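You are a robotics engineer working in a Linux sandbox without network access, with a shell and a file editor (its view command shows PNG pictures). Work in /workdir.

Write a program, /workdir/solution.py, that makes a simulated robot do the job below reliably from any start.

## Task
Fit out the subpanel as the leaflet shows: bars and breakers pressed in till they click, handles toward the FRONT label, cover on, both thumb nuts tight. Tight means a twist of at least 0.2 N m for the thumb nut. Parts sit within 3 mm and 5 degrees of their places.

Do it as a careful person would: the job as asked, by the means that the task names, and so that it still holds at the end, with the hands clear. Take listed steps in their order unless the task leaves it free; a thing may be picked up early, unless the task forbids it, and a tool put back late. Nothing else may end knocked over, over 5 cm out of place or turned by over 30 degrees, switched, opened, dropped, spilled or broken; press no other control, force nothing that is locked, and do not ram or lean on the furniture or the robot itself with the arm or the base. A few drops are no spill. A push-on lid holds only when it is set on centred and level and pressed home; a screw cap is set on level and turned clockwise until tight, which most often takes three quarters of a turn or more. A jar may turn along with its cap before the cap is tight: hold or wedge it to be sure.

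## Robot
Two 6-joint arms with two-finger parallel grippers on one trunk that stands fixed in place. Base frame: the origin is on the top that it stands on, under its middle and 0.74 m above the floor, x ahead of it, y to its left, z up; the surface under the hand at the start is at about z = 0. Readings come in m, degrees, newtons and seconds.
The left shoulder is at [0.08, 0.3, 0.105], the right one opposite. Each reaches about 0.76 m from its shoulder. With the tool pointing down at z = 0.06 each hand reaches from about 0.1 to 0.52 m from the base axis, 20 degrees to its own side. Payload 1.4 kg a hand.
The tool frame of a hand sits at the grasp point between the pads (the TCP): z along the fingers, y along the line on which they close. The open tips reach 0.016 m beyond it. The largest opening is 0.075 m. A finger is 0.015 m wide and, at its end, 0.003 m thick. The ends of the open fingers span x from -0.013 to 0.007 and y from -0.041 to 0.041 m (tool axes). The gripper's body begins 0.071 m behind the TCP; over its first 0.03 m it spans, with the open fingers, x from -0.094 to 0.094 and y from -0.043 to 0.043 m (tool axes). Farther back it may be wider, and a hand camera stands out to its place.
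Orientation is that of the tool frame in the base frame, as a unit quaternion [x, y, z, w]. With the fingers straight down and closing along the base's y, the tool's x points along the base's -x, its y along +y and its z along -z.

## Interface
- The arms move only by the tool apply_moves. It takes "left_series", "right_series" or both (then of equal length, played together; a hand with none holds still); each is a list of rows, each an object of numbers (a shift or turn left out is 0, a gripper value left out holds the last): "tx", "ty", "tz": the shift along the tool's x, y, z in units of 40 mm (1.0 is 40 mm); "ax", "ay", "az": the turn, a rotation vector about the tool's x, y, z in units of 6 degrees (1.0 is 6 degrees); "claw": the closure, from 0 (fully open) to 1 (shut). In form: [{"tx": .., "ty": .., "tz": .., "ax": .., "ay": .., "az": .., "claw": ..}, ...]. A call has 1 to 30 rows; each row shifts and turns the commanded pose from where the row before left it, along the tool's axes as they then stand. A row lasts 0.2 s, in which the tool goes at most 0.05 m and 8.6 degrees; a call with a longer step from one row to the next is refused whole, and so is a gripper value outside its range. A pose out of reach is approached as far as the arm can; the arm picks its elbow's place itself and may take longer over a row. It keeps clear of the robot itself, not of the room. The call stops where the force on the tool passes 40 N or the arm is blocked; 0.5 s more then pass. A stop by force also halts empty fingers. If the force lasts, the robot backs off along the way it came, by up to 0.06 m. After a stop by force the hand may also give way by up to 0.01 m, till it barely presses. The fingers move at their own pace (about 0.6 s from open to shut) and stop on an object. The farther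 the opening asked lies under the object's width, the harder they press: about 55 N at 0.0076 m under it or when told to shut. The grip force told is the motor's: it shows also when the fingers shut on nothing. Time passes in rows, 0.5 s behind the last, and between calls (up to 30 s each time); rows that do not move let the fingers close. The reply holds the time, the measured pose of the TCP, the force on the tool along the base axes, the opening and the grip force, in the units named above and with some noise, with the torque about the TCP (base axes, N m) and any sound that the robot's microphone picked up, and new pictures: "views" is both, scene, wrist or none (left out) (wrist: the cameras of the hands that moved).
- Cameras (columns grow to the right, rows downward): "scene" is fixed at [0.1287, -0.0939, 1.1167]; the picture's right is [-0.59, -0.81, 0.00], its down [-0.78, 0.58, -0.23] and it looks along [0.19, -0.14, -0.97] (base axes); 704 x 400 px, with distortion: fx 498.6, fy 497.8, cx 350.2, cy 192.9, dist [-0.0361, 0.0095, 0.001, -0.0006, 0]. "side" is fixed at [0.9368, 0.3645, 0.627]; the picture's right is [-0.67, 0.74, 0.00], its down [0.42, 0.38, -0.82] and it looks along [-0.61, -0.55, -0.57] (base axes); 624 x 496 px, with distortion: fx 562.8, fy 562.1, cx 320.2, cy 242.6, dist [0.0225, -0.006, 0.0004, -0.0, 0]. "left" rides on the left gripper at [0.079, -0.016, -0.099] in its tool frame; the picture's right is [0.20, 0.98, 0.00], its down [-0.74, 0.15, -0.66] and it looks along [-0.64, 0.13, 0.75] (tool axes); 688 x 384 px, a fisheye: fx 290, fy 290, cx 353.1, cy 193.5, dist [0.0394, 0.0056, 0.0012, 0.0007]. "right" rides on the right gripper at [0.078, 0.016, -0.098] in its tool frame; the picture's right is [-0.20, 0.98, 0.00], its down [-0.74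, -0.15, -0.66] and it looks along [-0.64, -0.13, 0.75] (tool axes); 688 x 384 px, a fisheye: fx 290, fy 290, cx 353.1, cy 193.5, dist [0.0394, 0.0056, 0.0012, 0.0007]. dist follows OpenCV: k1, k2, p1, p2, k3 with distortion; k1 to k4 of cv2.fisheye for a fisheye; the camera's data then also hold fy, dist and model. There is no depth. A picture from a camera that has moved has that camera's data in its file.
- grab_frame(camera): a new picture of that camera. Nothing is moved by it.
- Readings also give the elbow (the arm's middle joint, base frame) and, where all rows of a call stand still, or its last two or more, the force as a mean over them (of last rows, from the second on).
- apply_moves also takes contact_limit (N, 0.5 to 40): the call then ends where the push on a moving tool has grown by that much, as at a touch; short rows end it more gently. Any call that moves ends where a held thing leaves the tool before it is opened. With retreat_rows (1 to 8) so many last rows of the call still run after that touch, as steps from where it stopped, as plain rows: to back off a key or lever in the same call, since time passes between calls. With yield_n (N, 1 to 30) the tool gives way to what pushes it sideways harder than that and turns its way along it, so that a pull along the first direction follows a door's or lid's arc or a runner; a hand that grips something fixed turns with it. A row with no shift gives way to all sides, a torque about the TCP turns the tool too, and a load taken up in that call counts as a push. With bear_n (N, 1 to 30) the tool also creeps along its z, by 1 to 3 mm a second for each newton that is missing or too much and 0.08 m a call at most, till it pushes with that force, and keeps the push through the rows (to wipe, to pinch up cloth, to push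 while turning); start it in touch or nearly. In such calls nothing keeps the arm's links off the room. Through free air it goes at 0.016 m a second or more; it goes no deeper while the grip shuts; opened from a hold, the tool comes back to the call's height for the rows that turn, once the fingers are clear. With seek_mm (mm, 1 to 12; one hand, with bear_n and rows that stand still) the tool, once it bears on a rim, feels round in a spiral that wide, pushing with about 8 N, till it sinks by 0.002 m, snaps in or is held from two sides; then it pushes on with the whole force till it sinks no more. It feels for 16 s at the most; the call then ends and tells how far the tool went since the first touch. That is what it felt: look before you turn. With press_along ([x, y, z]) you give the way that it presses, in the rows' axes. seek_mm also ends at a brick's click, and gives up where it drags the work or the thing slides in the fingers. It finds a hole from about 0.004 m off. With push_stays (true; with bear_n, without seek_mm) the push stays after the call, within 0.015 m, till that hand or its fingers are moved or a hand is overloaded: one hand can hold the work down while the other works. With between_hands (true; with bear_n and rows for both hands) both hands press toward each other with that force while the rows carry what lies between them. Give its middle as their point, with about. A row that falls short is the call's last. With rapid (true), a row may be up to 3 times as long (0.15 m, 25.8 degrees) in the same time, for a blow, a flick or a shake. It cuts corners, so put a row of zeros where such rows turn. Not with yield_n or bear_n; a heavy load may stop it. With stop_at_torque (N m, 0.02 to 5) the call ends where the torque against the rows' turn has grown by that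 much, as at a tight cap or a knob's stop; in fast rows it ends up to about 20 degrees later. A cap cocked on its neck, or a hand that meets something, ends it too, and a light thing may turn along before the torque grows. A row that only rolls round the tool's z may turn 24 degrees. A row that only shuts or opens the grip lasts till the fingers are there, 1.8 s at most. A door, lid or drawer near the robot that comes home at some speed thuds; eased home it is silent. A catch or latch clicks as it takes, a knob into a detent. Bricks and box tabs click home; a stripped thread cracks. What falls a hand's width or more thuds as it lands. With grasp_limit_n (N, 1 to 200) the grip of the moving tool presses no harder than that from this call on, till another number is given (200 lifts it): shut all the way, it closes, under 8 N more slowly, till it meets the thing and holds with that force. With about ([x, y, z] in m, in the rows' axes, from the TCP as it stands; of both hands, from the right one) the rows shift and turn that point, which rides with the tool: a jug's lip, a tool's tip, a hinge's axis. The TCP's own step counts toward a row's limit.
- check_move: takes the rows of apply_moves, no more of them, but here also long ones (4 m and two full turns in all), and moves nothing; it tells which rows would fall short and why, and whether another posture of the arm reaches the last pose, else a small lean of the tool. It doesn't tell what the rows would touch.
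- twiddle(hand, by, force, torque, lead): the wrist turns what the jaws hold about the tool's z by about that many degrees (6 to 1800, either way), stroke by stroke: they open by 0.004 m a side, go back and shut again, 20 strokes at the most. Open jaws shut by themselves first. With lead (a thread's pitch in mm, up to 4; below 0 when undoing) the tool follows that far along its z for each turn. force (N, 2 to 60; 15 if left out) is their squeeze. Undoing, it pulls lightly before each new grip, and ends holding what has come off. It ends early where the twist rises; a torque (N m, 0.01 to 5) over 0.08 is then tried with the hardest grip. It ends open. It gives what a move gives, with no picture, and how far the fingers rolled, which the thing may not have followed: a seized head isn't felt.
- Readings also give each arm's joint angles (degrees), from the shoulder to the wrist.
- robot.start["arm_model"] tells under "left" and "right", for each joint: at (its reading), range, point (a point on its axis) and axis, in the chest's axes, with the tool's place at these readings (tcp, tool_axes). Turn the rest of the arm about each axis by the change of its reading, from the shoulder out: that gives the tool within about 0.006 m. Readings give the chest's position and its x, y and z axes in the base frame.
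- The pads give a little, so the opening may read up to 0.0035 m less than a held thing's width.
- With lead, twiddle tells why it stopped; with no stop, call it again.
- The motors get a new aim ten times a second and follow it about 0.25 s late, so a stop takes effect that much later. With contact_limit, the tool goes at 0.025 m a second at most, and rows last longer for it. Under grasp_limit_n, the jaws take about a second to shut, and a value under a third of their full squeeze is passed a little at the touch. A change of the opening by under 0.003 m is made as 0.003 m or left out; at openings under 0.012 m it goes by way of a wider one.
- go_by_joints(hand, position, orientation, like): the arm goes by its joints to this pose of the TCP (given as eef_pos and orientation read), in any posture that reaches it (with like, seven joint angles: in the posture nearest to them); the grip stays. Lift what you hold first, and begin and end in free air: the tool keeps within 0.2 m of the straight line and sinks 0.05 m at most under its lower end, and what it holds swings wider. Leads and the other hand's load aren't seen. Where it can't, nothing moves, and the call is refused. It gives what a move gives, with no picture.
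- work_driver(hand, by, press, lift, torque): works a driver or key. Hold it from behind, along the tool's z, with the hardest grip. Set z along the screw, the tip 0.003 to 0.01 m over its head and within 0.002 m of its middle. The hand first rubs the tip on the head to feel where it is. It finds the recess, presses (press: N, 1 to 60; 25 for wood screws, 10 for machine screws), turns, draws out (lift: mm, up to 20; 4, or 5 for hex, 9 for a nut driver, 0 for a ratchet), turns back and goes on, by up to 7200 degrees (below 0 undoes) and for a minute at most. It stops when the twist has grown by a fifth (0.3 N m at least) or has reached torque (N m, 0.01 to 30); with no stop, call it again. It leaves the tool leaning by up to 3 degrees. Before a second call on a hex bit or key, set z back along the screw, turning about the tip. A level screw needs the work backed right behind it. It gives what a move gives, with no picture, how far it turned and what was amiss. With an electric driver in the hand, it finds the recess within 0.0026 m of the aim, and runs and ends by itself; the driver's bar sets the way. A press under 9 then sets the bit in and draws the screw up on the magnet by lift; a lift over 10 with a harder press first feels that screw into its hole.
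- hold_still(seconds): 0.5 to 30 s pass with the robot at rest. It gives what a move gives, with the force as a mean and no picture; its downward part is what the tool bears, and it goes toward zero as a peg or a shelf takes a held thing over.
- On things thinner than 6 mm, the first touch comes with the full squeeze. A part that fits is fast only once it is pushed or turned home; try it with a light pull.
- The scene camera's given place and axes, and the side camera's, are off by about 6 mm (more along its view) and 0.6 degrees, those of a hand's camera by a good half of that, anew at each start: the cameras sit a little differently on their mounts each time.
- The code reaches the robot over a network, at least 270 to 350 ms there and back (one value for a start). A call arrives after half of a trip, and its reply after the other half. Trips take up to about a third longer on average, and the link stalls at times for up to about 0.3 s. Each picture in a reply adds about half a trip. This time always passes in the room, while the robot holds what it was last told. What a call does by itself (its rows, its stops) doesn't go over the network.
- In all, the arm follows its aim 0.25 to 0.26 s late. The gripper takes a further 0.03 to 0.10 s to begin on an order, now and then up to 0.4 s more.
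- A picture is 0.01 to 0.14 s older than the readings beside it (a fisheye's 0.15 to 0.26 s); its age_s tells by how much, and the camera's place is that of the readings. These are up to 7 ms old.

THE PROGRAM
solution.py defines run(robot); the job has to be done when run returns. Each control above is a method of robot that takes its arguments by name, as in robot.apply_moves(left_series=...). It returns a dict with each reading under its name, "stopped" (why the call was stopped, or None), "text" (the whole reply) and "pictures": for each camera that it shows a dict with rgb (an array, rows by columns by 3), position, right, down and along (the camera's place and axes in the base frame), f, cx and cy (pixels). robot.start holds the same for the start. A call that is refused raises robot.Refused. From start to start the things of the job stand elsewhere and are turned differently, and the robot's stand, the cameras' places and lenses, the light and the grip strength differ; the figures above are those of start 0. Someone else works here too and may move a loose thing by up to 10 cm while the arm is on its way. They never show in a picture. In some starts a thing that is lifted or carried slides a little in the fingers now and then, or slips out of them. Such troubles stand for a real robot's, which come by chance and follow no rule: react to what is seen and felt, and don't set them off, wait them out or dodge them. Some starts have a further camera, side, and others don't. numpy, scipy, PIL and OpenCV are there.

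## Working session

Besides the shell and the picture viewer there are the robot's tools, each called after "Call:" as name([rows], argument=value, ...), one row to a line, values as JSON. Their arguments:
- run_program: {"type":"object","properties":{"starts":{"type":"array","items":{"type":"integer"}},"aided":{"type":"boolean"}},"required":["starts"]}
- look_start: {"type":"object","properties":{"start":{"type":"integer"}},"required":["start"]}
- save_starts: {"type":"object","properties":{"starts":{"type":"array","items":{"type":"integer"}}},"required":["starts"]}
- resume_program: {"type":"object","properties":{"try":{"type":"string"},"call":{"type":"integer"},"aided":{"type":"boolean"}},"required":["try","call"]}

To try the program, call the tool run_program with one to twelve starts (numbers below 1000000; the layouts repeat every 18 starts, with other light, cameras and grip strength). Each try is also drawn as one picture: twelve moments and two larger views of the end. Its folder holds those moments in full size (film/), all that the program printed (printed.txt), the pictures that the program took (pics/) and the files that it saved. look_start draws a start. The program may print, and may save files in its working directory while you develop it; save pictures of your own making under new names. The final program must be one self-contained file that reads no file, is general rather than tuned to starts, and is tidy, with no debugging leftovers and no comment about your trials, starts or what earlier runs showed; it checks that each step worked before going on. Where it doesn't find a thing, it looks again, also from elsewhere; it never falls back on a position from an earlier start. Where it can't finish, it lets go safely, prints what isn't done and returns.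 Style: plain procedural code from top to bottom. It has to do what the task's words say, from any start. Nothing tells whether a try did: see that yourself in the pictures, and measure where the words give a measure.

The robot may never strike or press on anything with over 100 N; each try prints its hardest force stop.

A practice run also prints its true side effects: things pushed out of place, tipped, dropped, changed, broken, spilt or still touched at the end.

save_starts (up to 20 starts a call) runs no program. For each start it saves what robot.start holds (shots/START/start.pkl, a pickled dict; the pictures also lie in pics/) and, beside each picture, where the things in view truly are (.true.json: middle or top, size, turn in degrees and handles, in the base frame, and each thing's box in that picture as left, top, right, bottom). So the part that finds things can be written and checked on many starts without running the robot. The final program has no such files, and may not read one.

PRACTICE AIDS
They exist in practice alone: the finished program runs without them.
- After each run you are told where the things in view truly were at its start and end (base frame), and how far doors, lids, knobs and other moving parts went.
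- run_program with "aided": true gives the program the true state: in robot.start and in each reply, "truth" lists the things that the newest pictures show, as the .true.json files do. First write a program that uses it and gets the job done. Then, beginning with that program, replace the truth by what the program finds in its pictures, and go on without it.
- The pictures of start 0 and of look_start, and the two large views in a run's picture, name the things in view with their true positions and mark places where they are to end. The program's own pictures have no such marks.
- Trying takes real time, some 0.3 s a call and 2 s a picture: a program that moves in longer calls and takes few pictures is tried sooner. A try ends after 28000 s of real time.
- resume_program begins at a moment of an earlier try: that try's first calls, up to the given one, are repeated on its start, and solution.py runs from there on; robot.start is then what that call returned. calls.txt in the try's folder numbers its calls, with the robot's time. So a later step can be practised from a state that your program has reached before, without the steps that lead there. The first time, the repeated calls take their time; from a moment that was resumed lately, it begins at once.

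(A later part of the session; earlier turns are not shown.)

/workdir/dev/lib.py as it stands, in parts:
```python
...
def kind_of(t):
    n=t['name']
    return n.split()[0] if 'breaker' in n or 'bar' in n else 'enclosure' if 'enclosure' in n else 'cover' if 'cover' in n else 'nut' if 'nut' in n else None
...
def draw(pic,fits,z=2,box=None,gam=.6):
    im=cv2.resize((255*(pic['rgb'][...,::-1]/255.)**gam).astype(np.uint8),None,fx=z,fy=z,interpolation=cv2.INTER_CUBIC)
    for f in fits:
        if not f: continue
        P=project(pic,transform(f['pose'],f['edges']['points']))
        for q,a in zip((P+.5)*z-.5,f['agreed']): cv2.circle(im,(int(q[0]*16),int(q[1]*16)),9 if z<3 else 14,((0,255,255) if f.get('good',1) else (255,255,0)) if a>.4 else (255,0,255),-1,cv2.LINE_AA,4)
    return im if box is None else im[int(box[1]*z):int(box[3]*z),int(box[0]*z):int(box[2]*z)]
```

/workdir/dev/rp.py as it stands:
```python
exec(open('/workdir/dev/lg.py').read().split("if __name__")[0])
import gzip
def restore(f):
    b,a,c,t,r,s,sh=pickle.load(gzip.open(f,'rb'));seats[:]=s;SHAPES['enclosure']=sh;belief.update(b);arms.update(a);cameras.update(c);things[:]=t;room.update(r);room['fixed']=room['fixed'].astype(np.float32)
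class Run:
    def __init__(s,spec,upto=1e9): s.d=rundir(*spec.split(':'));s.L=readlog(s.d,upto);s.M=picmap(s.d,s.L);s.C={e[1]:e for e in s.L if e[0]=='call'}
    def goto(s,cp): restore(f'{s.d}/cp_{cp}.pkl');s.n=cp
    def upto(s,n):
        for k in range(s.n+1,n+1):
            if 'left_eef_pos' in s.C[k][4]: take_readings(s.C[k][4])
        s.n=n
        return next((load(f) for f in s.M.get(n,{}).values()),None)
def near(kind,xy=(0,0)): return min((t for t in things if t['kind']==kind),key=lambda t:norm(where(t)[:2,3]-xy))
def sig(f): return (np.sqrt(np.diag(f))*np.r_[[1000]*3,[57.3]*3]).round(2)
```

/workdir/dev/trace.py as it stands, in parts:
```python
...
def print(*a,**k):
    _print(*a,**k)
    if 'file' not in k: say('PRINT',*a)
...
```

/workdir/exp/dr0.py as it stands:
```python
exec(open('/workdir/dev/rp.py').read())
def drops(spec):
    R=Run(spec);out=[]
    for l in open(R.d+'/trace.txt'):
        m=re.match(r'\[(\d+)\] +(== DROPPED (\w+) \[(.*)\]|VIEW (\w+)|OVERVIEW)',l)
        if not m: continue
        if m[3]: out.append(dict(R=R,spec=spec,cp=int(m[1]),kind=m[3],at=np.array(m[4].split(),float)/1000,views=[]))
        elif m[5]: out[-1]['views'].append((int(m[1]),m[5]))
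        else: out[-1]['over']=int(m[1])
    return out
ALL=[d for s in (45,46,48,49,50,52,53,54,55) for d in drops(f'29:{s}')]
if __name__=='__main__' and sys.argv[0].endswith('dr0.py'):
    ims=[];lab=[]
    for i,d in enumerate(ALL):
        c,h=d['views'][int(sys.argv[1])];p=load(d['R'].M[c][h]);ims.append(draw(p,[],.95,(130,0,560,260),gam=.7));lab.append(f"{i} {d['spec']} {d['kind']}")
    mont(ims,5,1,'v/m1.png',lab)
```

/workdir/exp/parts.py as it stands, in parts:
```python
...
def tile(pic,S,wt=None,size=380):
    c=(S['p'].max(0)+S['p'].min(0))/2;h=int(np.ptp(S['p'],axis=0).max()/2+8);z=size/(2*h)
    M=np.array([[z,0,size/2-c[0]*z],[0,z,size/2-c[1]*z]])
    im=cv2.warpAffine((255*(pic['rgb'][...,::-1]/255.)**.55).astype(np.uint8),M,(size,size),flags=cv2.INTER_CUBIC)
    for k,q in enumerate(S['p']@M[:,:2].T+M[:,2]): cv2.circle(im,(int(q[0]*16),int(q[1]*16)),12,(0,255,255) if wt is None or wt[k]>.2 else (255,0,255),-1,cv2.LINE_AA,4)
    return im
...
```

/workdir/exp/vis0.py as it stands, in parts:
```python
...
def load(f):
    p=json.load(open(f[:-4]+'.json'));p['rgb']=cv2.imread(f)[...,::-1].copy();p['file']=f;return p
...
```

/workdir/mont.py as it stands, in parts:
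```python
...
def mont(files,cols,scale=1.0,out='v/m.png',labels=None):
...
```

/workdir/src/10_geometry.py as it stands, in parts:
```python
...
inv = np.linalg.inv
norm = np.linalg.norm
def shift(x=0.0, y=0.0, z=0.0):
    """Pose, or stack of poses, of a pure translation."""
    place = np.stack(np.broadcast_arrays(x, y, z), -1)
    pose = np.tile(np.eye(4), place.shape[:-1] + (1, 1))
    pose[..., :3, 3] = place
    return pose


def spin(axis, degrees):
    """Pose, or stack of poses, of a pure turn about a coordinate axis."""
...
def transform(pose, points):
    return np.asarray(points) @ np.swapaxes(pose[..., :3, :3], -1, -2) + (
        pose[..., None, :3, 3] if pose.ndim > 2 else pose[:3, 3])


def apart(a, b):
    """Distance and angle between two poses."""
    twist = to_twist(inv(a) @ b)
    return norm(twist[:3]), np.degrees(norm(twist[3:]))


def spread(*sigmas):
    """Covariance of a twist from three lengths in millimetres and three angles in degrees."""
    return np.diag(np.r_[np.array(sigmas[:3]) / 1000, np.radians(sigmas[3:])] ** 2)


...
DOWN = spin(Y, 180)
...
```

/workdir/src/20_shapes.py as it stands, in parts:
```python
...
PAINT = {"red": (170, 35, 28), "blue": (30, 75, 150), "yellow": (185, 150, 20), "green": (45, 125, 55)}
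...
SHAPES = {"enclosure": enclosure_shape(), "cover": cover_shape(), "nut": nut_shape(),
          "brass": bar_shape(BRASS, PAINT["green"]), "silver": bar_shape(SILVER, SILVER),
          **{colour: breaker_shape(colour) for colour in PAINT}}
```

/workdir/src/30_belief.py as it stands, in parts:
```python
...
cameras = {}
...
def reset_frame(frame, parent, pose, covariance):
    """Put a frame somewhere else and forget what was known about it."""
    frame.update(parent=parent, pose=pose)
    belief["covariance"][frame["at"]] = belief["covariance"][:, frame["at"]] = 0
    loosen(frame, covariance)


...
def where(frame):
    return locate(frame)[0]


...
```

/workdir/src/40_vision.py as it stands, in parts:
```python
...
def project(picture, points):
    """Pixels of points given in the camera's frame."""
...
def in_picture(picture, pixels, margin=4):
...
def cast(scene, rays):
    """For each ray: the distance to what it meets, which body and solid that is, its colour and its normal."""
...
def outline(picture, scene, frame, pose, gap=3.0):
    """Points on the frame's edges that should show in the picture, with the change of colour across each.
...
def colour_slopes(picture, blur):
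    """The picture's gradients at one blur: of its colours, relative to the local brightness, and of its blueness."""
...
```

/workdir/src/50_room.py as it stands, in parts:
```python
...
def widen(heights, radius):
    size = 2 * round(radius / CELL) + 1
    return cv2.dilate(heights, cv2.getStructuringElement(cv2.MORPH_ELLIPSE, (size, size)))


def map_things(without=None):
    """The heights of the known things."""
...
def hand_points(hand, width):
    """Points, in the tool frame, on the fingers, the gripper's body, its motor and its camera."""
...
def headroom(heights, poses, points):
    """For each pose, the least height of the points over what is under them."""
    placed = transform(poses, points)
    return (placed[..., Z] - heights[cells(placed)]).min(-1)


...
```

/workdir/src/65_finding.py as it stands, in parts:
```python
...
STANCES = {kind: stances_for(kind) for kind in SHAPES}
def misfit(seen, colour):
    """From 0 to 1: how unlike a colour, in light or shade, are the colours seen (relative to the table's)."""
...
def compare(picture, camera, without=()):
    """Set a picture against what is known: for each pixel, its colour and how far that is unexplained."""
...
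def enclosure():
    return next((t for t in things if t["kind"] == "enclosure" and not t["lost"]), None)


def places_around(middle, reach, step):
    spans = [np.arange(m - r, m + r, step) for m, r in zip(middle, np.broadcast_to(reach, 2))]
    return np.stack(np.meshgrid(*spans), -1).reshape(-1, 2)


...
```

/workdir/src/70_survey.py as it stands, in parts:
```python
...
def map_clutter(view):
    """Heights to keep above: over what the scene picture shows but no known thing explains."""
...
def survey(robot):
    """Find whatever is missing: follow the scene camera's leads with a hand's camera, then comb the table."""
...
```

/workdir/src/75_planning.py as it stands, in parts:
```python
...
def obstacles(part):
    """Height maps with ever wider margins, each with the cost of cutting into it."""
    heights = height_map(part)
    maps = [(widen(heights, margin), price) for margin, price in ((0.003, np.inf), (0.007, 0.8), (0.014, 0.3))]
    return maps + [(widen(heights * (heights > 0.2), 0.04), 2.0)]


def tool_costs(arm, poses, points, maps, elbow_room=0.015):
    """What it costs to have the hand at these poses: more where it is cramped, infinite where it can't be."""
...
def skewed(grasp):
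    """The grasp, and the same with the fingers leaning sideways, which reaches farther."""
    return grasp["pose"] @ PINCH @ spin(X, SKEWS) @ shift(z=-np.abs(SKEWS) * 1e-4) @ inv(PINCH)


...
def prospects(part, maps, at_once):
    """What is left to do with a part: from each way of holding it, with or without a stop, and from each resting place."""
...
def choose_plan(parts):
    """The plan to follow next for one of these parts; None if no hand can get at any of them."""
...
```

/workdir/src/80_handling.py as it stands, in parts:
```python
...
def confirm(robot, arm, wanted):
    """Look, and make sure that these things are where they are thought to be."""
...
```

```bash
cd /workdir && cat > src/67_fallen.py <<'E'
# ---------------------------------------------------------------- finding a part that has fallen onto other things
# It may lie in any pose, so many poses are tried, and improved, against several views at once.

def aspect(picture, shape, turn, random):
    """How a shape looks when turned so: points on its faces, with colour and area, and points on its edges."""
    distance = 0.15 + 2 * shape["radius"]
    pose = shift(z=distance) @ turn @ shift(*-shape["middle"])
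    frame, background = {"shape": shape}, {"table": shift(z=9.0) @ DOWN, "bodies": []}
    rays = np.c_[random.uniform(-1, 1, (2500, 2)) * shape["radius"], np.full(2500, distance)]
    rays /= norm(rays, axis=1, keepdims=True)
    depth, body, _, colour, _ = cast({**background, "bodies": [(frame, pose)]}, rays)
    hits = np.flatnonzero(body == 0)
    share = (colour[hits, :1] == colour[hits, 0]).sum(1) ** 0.5
    chosen = random.choice(len(hits), 48, p=1 / share / (1 / share).sum())
    areas = share[chosen] / share[chosen].sum() * len(hits) / len(rays) * (2 * shape["radius"]) ** 2
    chosen, edges = hits[chosen], outline(picture, background, frame, pose, 1.5)
    rim = random.choice(len(edges["points"]), 64, len(edges["points"]) < 64)
    return {"eye": turn[Z, :3], "faces": transform(inv(pose), rays[chosen] * depth[chosen, None]), "areas": areas,
            "colours": colour[chosen], "edges": edges["points"][rim], "across": edges["across"][rim] @ turn[:2, :3],
            "length": len(edges["points"]) * 1.5 * distance / picture["f"]}


def aspects_of(picture, shape):
    """The aspects of a shape from all round, as arrays, with its colours numbered."""
    random, steps = np.random.default_rng(0), np.arange(0.5, 160)
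    turns = spin(X, np.degrees(np.arccos(1 - steps / 80))) @ spin(Z, 137.5 * steps)
    every = [aspect(picture, shape, turn, random) for turn in turns]
    aspects = {key: np.array([one[key] for one in every]) for key in every[0]}
    aspects["palette"], numbers = np.unique(aspects["colours"].reshape(-1, 3), axis=0, return_inverse=True)
    return {**aspects, "colours": numbers.reshape(len(turns), -1), "shape": shape}


def meet_view(view, points):
    """The pixels of points given in the camera's frame, their numbers in the view, and which of them would show."""
    pixels = project(view["picture"], points)
    numbers = np.where(in_picture(view["picture"], pixels, 1), np.rint(pixels).astype(int) @ (1, view["size"][1]), 0)
    return pixels, numbers, view["shown"][numbers] & (norm(points, axis=-1) < view["depth"][numbers] + 0.004)


def soft_merits(view, palette, blur):
    """The merits of some colours at each pixel, blurred."""
    key = (palette.tobytes(), blur)
    if key not in view["merits"]:
        sharp = [((view["odd"] - 1.6 * misfit(view["seen"], colour)) * view["shown"]) for colour in palette]
        view["merits"][key] = np.array([cv2.GaussianBlur(m.reshape(view["size"]), (0, 0), blur).ravel() for m in sharp])
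    return view["merits"][key]


def evidence(view, aspects, poses, blur):
    """For each pose: the area that the part's colours explain, the length of its edges that shows, and that is seen."""
    poses = inv(view["eye"]) @ poses
    sight_line = np.einsum("ki,kij->kj", transform(poses, [aspects["shape"]["middle"]])[:, 0], poses[:, :3, :3])
    k = (sight_line @ aspects["eye"].T).argmax(1)
    _, numbers, shows = meet_view(view, transform(poses, aspects["faces"][k]))
    merits = soft_merits(view, aspects["palette"], blur / 2)[aspects["colours"][k], numbers]
    area = (merits * shows * aspects["areas"][k]).sum(1)
    pixels, numbers, shows = meet_view(view, transform(poses, aspects["edges"][k]))
    across = project(view["picture"], transform(poses, aspects["edges"][k] + 0.001 * aspects["across"][k])) - pixels
    slopes = colour_slopes(view["picture"], blur)[numbers].reshape(*numbers.shape, 2, 4)[..., :3].sum(-1)
    sharpness = np.abs((slopes * across).sum(-1)) / (norm(across, axis=-1) + 1e-9)
    seen = np.minimum(sharpness / 0.3, 1) * (sharpness / (norm(slopes, axis=-1) + 1e-9)) ** 4
    return np.array([area, shows.mean(1) * aspects["length"][k], (seen * shows).mean(1) * aspects["length"][k]])


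def pose_scores(views, aspects, poses, blur):
    """How well each pose agrees with all the views."""
    weights = np.array([1, -0.04, 0.14]) * (1, *[aspects["shape"]["radius"]] * 2)
    return np.concatenate([weights @ sum(evidence(view, aspects, some, blur) for view in views)
                           for some in np.array_split(poses, len(poses) // 1500 + 1)])


def random_turns(random, sigmas):
    """Pure turns, each by a random rotation vector of this size in degrees."""
    turns = np.tile(np.eye(4), (len(sigmas), 1, 1))
    turns[:, :3, :3] = Rotation.from_rotvec(random.normal(size=(len(sigmas), 3)) * sigmas, degrees=True).as_matrix()
    return turns


def first_poses(views, aspects, part, random):
    """Poses to start from, all resting on what is known: any way round with the part's most telling colour where
    the views show it, and near the pose in which the part was last."""
    shape, last = part["shape"], where(part)
    telling = np.argmin(norm(aspects["palette"] - PAINT.get(part["kind"], shape["solids"][0]["colour"]), axis=1))
    spots = places_around(last[:2, 3], 0.14, 0.004)
    spots = np.concatenate([np.c_[spots, np.full(len(spots), z)] for z in np.arange(0.002, 0.12, 0.004)])
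    votes = 0
    for view in views:
        _, numbers, shows = meet_view(view, transform(inv(view["eye"]), spots))
        votes += np.maximum(soft_merits(view, aspects["palette"], 1.5)[telling, numbers], -0.3) * shows
    spots = spots[np.argsort(-votes)[(600 * random.random(40000) ** 2).astype(int)]]
    marks = random.choice(aspects["faces"][aspects["colours"] == telling], len(spots))
    marked = shift(*spots.T) @ random_turns(random, np.full((len(spots), 3), 500)) @ shift(*-marks.T)
    near = shift(*last[:3, 3] + random.normal(size=(8000, 3)) * 0.05 @ np.eye(3)[..., None][..., 0]) if False else None
    near = shift(*(random.normal(size=(3, 8000)) * 0.05)) @ last @ random_turns(random, np.tile((18, 8, 15), (8000, 1)))
    points, heights = random.choice(aspects["faces"].reshape(-1, 3), 150), map_things()
    near[:, Z, 3] -= headroom(heights, near, points)
    resting = (headroom(-widen(-heights, 0.004), marked, points) > -0.007) & (headroom(widen(heights, 0.008), marked, points) < 0.008)
    return np.r_[marked[resting], near]


def likeliest_pose(views, part):
    """The pose of a lost part that suits the views best, and the share of its edges that they confirm."""
    random, aspects = np.random.default_rng(0), aspects_of(views[-1]["picture"], part["shape"])
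    poses, corners = first_poses(views, aspects, part, random), part["shape"]["points"]
    for count, children, rounds, blur in ((400, 8, 4, 5), (130, 12, 6, 3), (40, 20, 8, 2), (10, 40, 10, 1.3)):
        scores = pose_scores(views, aspects, poses, blur)
        kept = np.argsort(-scores)[:count]
        poses, scores = poses[kept], scores[kept]
        for _ in range(rounds):
            sizes = 0.0012 * blur * random.random((count * children, 1)) * (random.random((count * children, 6)) < 0.5)
            pivots = shift(*random.choice(corners, len(sizes)).T)
            changes = shift(*(random.normal(size=sizes[:, :3].shape) * sizes[:, :3]).T) @ pivots @ random_turns(
                random, np.degrees(sizes[:, 3:] / part["shape"]["radius"])) @ inv(pivots)
            tries = np.repeat(poses, children, 0) @ changes
            new = pose_scores(views, aspects, tries, blur).reshape(count, children)
            better = new.max(1) > scores
            poses[better], scores = tries[np.arange(count) * children + new.argmax(1)][better], np.maximum(scores, new.max(1))
    best = poses[scores.argmax()]
    area, shown, seen = sum(evidence(view, aspects, best[None], 1.3) for view in views)[:, 0]
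    return best, {"area": area, "shown": shown, "seen": seen, "score": scores.max(), "all": (poses, scores)}
E
sed -i '/if False else None/d' src/67_fallen.py
cat > exp/dr1.py <<'E'
exec(open('/workdir/exp/dr0.py').read().split("if __name__")[0])
def views_of(d,which=range(5),scene=True):
    R=d['R'];V=[]
    if scene:
        R.goto(d['over']);V.append(compare(load(R.M[d['over']]['scene']),cameras['scene']))
    for k in which:
        c,h=d['views'][k];R.goto(c);V.append(compare(load(R.M[c][h]),cameras[h]))
    part=min((t for t in things if t['kind']==d['kind'] and t['lost']),key=lambda t:norm(where(t)[:3,3]-d['at']))
    return V,part
def true_of(d,pose,part):
    T=[t for c in [v[0] for v in d['views']]+[d['over']] for t in d['R'].C[c][4].get('truth',[]) if kind_of(t)==d['kind']]
    m=transform(pose,part['shape']['middle']);return min((norm(m-t['centre']) for t in T),default=9)
def show(v,part,pose,z=1.3,r=85):
    P=inv(v['eye'])@pose;e=outline(v['picture'],v['scene'],part,P,3);m=project(v['picture'],transform(P,part['shape']['middle']));m=np.clip(m,(r,r),(688-r,384-r))
    if part['kind']=='cover': r=190;z*=85/190;m=np.array([344,192])
    return draw(v['picture'],[dict(pose=P,edges=e,agreed=np.ones(len(e['points'])))],z,(m[0]-r,m[1]-r,m[0]+r,m[1]+r))[:220,:220]
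if __name__=='__main__' and sys.argv[0].endswith('dr1.py'):
    ims=[];lab=[];out={}
    for i in map(int,sys.argv[2:]):
        d=ALL[i];V,part=views_of(d);t=time.time();pose,info=likeliest_pose(V,part)
        print(i,d['kind'],'err %.0f'%(1000*true_of(d,pose,part)),'area %.0f shown %.2f sup %.2f score %.0f'%(1e6*info['area'],info['shown'],info['seen']/info['shown'],1e6*info['score']),'up',pose[2,:3].round(2),'%.0fs'%(time.time()-t),flush=True)
        best=sorted(V[1:],key=lambda v:-len(outline(v['picture'],v['scene'],part,inv(v['eye'])@pose,3)['points']))
        ims+=[show(v,part,pose) for v in best[:2]];lab+=[str(i)]*2;pickle.dump(pose,open(f'/workdir/exp/pose_{i}.pkl','wb'))
    mont(ims,8,1,sys.argv[1],lab)
E
export OMP_NUM_THREADS=1; (python exp/dr1.py v/m1.png 0 1 2 3 4 5 8 9 10 > /tmp/a.txt 2>&1 &) ; python exp/dr1.py v/m2.png 11 13 14 15 16 17 18 19 20 > /tmp/b.txt 2>&1; sleep 20; cat /tmp/a.txt /tmp/b.txt | tail -30
```

```text
0 brass err 5 area 6359 shown 2.22 sup 0.80 score 12883 up [ 0.07  0.7  -0.71] 10s
1 silver err 7 area 4054 shown 2.14 sup 0.63 score 8353 up [0.11 0.93 0.36] 10s
2 nut err 5 area 2960 shown 0.92 sup 0.82 score 3989 up [0.17 0.26 0.95] 11s
3 red err 2 area -1170 shown 4.13 sup 0.71 score 11292 up [-0.72  0.02  0.7 ] 10s
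4 yellow err 2 area 2262 shown 2.94 sup 0.74 score 11626 up [-0.99 -0.03 -0.13] 9s
5 red err 2 area 1191 shown 3.02 sup 0.81 score 12375 up [ 1.    0.02 -0.02] 10s
8 blue err 3 area 6208 shown 3.05 sup 0.67 score 14470 up [-0.06 -0.71  0.7 ] 10s
9 red err 64 area 5783 shown 2.90 sup 0.64 score 13064 up [-0.02 -0.74  0.67] 9s
10 yellow err 3 area 2558 shown 2.39 sup 0.82 score 11570 up [ 1.    0.   -0.05] 10s
11 red err 2 area 1858 shown 3.53 sup 0.78 score 14194 up [-0.51  0.19  0.84] 10s
13 blue err 3 area -284 shown 3.18 sup 0.75 score 10215 up [-1.   -0.01  0.01] 9s
14 yellow err 3 area 7685 shown 2.57 sup 0.65 score 14202 up [-0.09 -0.99  0.13] 11s
15 yellow err 3 area 13859 shown 2.83 sup 0.68 score 21783 up [0.97 0.19 0.15] 10s
16 cover err 16 area 38139 shown 11.05 sup 0.83 score 199469 up [ 0.03 -0.24  0.97] 9s
17 cover err 8 area 34480 shown 11.97 sup 0.73 score 178090 up [-0.13 -0.18  0.97] 9s
18 nut err 375 area 2912 shown 1.11 sup 0.76 score 4022 up [ 0.06  0.02 -1.  ] 9s
19 nut err 29 area 1868 shown 0.77 sup 0.72 score 2569 up [ 0.02 -0.05 -1.  ] 9s
20 nut err 9 area 2940 shown 0.94 sup 0.79 score 3924 up [-0.04  0.02  1.  ] 9s
```

View /workdir/v/m1.png

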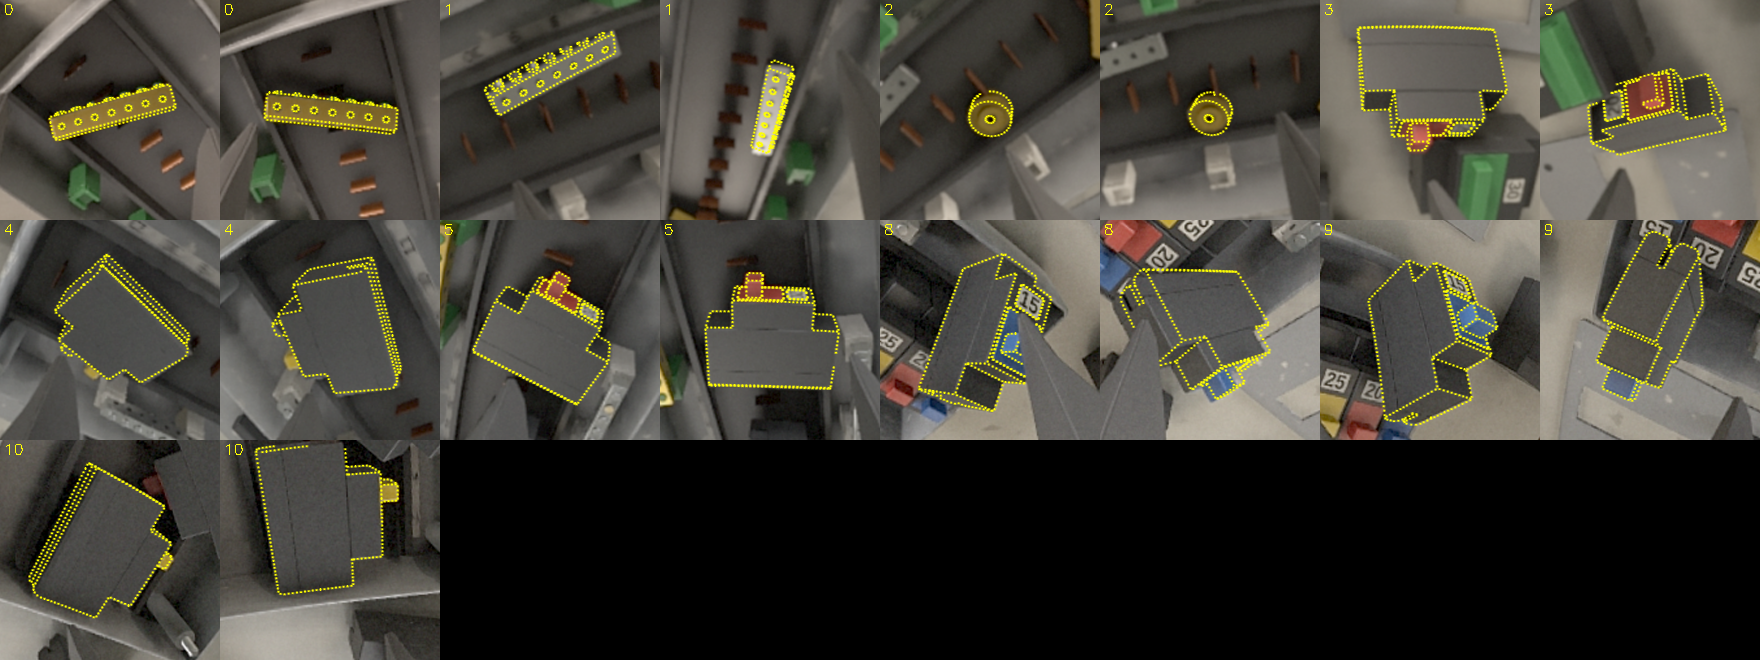

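View /workdir/v/m2.png

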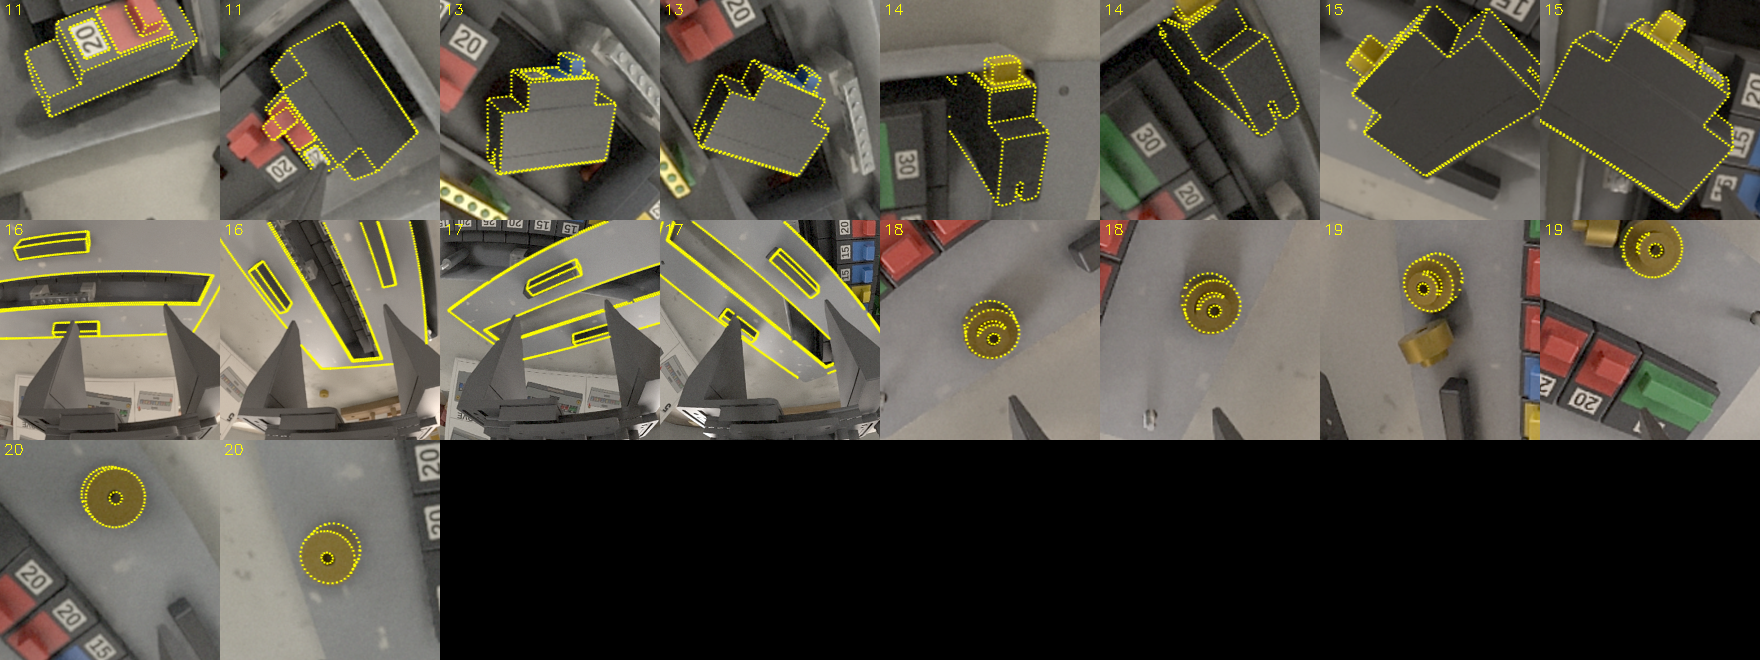

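```bash
cd /workdir && cat > exp/dr2.py <<'E'
exec(open('/workdir/exp/dr1.py').read().split("if __name__")[0])
def settle(d,i):
    for j,e in enumerate(ALL[:i+1]):
        if e['spec']==d['spec'] and os.path.exists(f'/workdir/exp/pose_{j}.pkl') and j not in (9,19):
            p=min((t for t in things if t['kind']==e['kind'] and t['lost']),key=lambda t:norm(where(t)[:3,3]-e['at']))
            reset_frame(p,None,pickle.load(open(f'/workdir/exp/pose_{j}.pkl','rb')),spread(2,2,2,2,2,2));p['lost']=False
    return p
if sys.argv[1]=='neg':
  for i in map(int,sys.argv[2:]):
    d=ALL[i];R=d['R'];V=[]
    R.goto(d['over']);settle(d,i);V.append(compare(load(R.M[d['over']]['scene']),cameras['scene']))
    for c,h in d['views']: R.goto(c);p=settle(d,i);V.append(compare(load(R.M[c][h]),cameras[h]))
    for kind in ('red','silver','nut')+(('cover',) if i<5 else ('brass',)):
        q=dict(p,kind=kind,shape=SHAPES[kind],pose=shift(*d['at']));pose,info=likeliest_pose(V,q)
        print(i,kind,'area %.0f shown %.2f sup %.2f score %.0f'%(1e6*info['area'],info['shown'],info['seen']/info['shown'],1e6*info['score']),(1000*(inv(where(enclosure()))@pose)[:3,3]).round(),flush=True)
elif sys.argv[1]=='plan':
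  for i in map(int,sys.argv[2:]):
    d=ALL[i];R=d['R'];R.goto(d['over']);p=settle(d,i);map_clutter(compare(load(R.M[d['over']]['scene']),cameras['scene']))
    t=time.time();pl=choose_plan([p])
    print(i,d['kind'],'up',where(p)[2,:3].round(2),(1000*transform(inv(where(enclosure()))@where(p),p['shape']['middle'])).round(),pl and (round(pl['cost'],2),pl['arm']['hand'],pl['grasp']['number'],pl['grasp']['width'],round(apart(pl['approach'],pl['grasp']['pose'])[1])),'%.0fs'%(time.time()-t),flush=True)
E
export OMP_NUM_THREADS=1; (python exp/dr2.py neg 0 4 8 11 14 20 > /tmp/a.txt 2>&1 &) ; python exp/dr2.py plan 0 1 2 3 4 5 8 10 11 13 14 15 16 17 18 20 > /tmp/b.txt 2>&1; sleep 150; cat /tmp/a.txt /tmp/b.txt | tail -44
```

```text
Traceback (most recent call last):
  File "/workdir/exp/dr2.py", line 1, in <module>
    exec(open('/workdir/exp/dr1.py').read().split("if __name__")[0])
    ~~~~^^^^^^^^^^^^^^^^^^^^^^^^^^^^^^^^^^^^^^^^^^^^^^^^^^^^^^^^^^^^
  File "<string>", line 1
    exec(open('/workdir/exp/dr0.py').read().split("
                                                  ^
SyntaxError: unterminated string literal (detected at line 1)
Traceback (most recent call last):
  File "/workdir/exp/dr2.py", line 1, in <module>
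    exec(open('/workdir/exp/dr1.py').read().split("if __name__")[0])
    ~~~~^^^^^^^^^^^^^^^^^^^^^^^^^^^^^^^^^^^^^^^^^^^^^^^^^^^^^^^^^^^^
  File "<string>", line 1
    exec(open('/workdir/exp/dr0.py').read().split("
                                                  ^
SyntaxError: unterminated string literal (detected at line 1)
```

```bash
cd /workdir && sed -i "1s/.*/exec(open('\/workdir\/exp\/dr1.py').read())/" exp/dr2.py && export OMP_NUM_THREADS=1; python exp/dr2.py neg 0 4 8 11 14 20 > /tmp/a.txt 2>&1 & python exp/dr2.py plan 0 1 2 3 4 5 8 10 11 13 14 15 16 17 18 20 > /tmp/b.txt 2>&1; wait; cat /tmp/a.txt /tmp/b.txt | tail -44
```

```text
0 red area 4736 shown 1.41 sup 0.34 score 5281 [-208.   75.   13.]
0 silver area -1148 shown 2.97 sup 0.51 score 2751 [-167.   16.   35.]
0 nut area 132 shown 0.70 sup 0.58 score 562 [-225.  156.   66.]
0 cover area -17276 shown 7.73 sup 0.48 score 23963 [-26.  75.  73.]
4 red area 1223 shown 2.93 sup 0.52 score 6144 [32. 30. 75.]
4 silver area -488 shown 2.09 sup 0.60 score 3324 [170.  -1.  25.]
4 nut area 0 shown 0.05 sup 0.79 score 50 [ -46. -209.   -2.]
4 cover area -6267 shown 6.98 sup 0.47 score 27642 [-31. 125.  68.]
8 red area 1692 shown 1.52 sup 0.53 score 4350 [-75. -59.  72.]
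8 silver area -1027 shown 2.81 sup 0.54 score 3174 [60. 97. 49.]
8 nut area -3 shown 1.00 sup 0.48 score 411 [97. -7. 73.]
8 brass area -1459 shown 1.79 sup 0.55 score 1272 [-45. -66.  49.]
11 red area 204 shown 1.62 sup 0.71 score 5006 [-75. -71.  47.]
11 silver area 8 shown 3.15 sup 0.47 score 3438 [-171.   27.   53.]
11 nut area 140 shown 0.82 sup 0.54 score 572 [-220.  120.   67.]
11 brass area -22 shown 1.72 sup 0.63 score 3419 [-29. -68.  43.]
14 red area 891 shown 2.58 sup 0.46 score 4079 [-115.  -76.   56.]
14 silver area -660 shown 2.86 sup 0.48 score 2484 [-170.    8.   36.]
14 nut area 111 shown 0.43 sup 0.60 score 398 [-21. -52.  37.]
14 brass area 126 shown 1.10 sup 0.76 score 3145 [-31. -62.  49.]
20 red area 0 shown 0.09 sup 0.81 score 331 [ -82. -147.   12.]
20 silver area -112 shown 0.97 sup 0.46 score 835 [-165.   20.   56.]
20 nut area 173 shown 0.47 sup 0.56 score 438 [-19.  -7.  63.]
20 brass area -56 shown 0.22 sup 0.92 score 760 [-163.    8.    4.]
0 brass up [ 0.07  0.7  -0.71] [-103.   -2.   22.] None 1s
1 silver up [0.11 0.93 0.36] [ 51. -28.  16.] None 1s
2 nut up [0.17 0.26 0.95] [-8. 21. 17.] (np.float64(4.69), 'left', 6, 0.025, 18) 2s
3 red up [-0.72  0.02  0.7 ] [190. 168.  29.] (np.float64(5.56), 'left', 32, 0.044, 6) 1s
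4 yellow up [-0.99 -0.03 -0.13] [94.  9. 30.] (np.float64(4.8), 'right', 50, 0.056, 6) 1s
5 red up [ 1.    0.02 -0.02] [-24.  11.  33.] (np.float64(3.69), 'right', 33, 0.044, 0) 1s
8 blue up [-0.06 -0.71  0.7 ] [123.  56.  78.] (np.float64(2.02), 'right', 40, np.float64(0.023600000000000003), 0) 1s
10 yellow up [ 1.    0.   -0.05] [-125.    2.   33.] (np.float64(3.62), 'right', 59, 0.056, 0) 1s
11 red up [-0.51  0.19  0.84] [-125.    7.   50.] (np.float64(1.79), 'right', 1, 0.044, 0) 1s
13 blue up [-1.   -0.01  0.01] [-9. 12. 33.] (np.float64(3.95), 'right', 50, 0.056, 0) 1s
14 yellow up [-0.09 -0.99  0.13] [-140.   64.   42.] None 2s
15 yellow up [0.97 0.19 0.15] [52. 58. 70.] (np.float64(2.31), 'right', 20, 0.044, 0) 2s
16 cover up [ 0.03 -0.24  0.97] [ 322. -292.   79.] None 0s
17 cover up [-0.13 -0.18  0.97] [-15. 110.  52.] (np.float64(0.49), 'right', 1, 0.012, 0) 0s
18 nut up [ 0.06  0.02 -1.  ] [-81. -65.  62.] None 2s
20 nut up [-0.04  0.02  1.  ] [-96.  63.  64.] (np.float64(0.43), 'right', 0, 0.025, 0) 0s
```

```bash
cd /workdir
cat >> exp/dr2.py <<'E'
elif sys.argv[1]=='why':
  for i in map(int,sys.argv[2:]):
    d=ALL[i];R=d['R'];R.goto(d['over']);p=settle(d,i)
    for t in things: t['lost']&=t['kind']!='enclosure'
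    map_clutter(compare(load(R.M[d['over']]['scene']),cameras['scene']))
    maps=obstacles(p);A=prospects(p,maps,False);print('==',i,d['kind'],'places',len(A['places']),'from places',[round(float(A['from places'][k::len(STANCES[p['kind']])].min()),1) for k in range(len(STANCES[p['kind']]))] if len(A['places']) else None)
    rows=[]
    for (arm,g),se,st in zip(A['ways'],A['seating'],A['stopping']):
        P=where(p)@skewed(g);free=tool_costs(arm,P,hand_points(arm['hand'],g['opening']),[]);k=free.argmin()
        if np.isfinite(free[k]):
            gap=np.where(np.isfinite(free),headroom(maps[0][0],P,hand_points(arm['hand'],g['opening'])),-1)
            rows.append((round(1000*gap.max(),1),arm['hand'][0],g['number'],round(float(g['width']),3),round(float(free[gap.argmax()]),1),round(float(se),1),round(float(st),1)))
    for r in sorted(rows,reverse=True)[:6]: print('  ',*r)
E
OMP_NUM_THREADS=1 python exp/dr2.py why 0 1 14 16 18 2>&1 | tail -40
```

```text
== 0 brass places 180 from places [1.5, 5.5, 7.3, 3.5, 3.5]
== 1 silver places 180 from places [1.7, 5.7, 7.5, 3.7, 3.7]
   -3.6 r 66 0.017 0.1 inf inf
   -3.8 r 68 0.017 0.0 inf inf
   -3.8 l 69 0.017 0.0 inf 5.8
   -3.8 l 67 0.017 0.1 inf 5.7
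   -4.3 r 82 0.017 0.1 inf inf
   -4.3 l 85 0.017 0.2 inf 5.9
== 14 yellow places 1800 from places [1.3, 3.3, 3.3, 3.3, 3.3]
   -14.8 l 41 0.024 0.3 inf 1.7
   -16.5 l 39 0.024 0.1 inf 3.3
   -16.8 r 38 0.024 0.5 inf 3.3
   -17.3 l 40 0.024 1.1 inf 1.7
   -23.7 r 36 0.024 0.5 inf 3.7
== 16 cover places 0 from places None
   25.0 r 1 0.012 0.0 0.1 inf
   25.0 r 0 0.012 0.0 0.1 inf
   12.7 r 3 0.012 0.6 0.1 inf
   12.7 r 2 0.012 0.6 0.1 inf
== 18 nut places 1620 from places [1.3, inf, inf]
   0.6 r 98 0.025 0.0 inf inf
   0.5 r 78 0.025 0.0 inf inf
   0.5 r 38 0.025 0.0 inf inf
   0.5 l 79 0.025 0.7 inf inf
   0.5 l 78 0.025 0.8 inf inf
   0.4 r 18 0.025 0.0 inf inf
```

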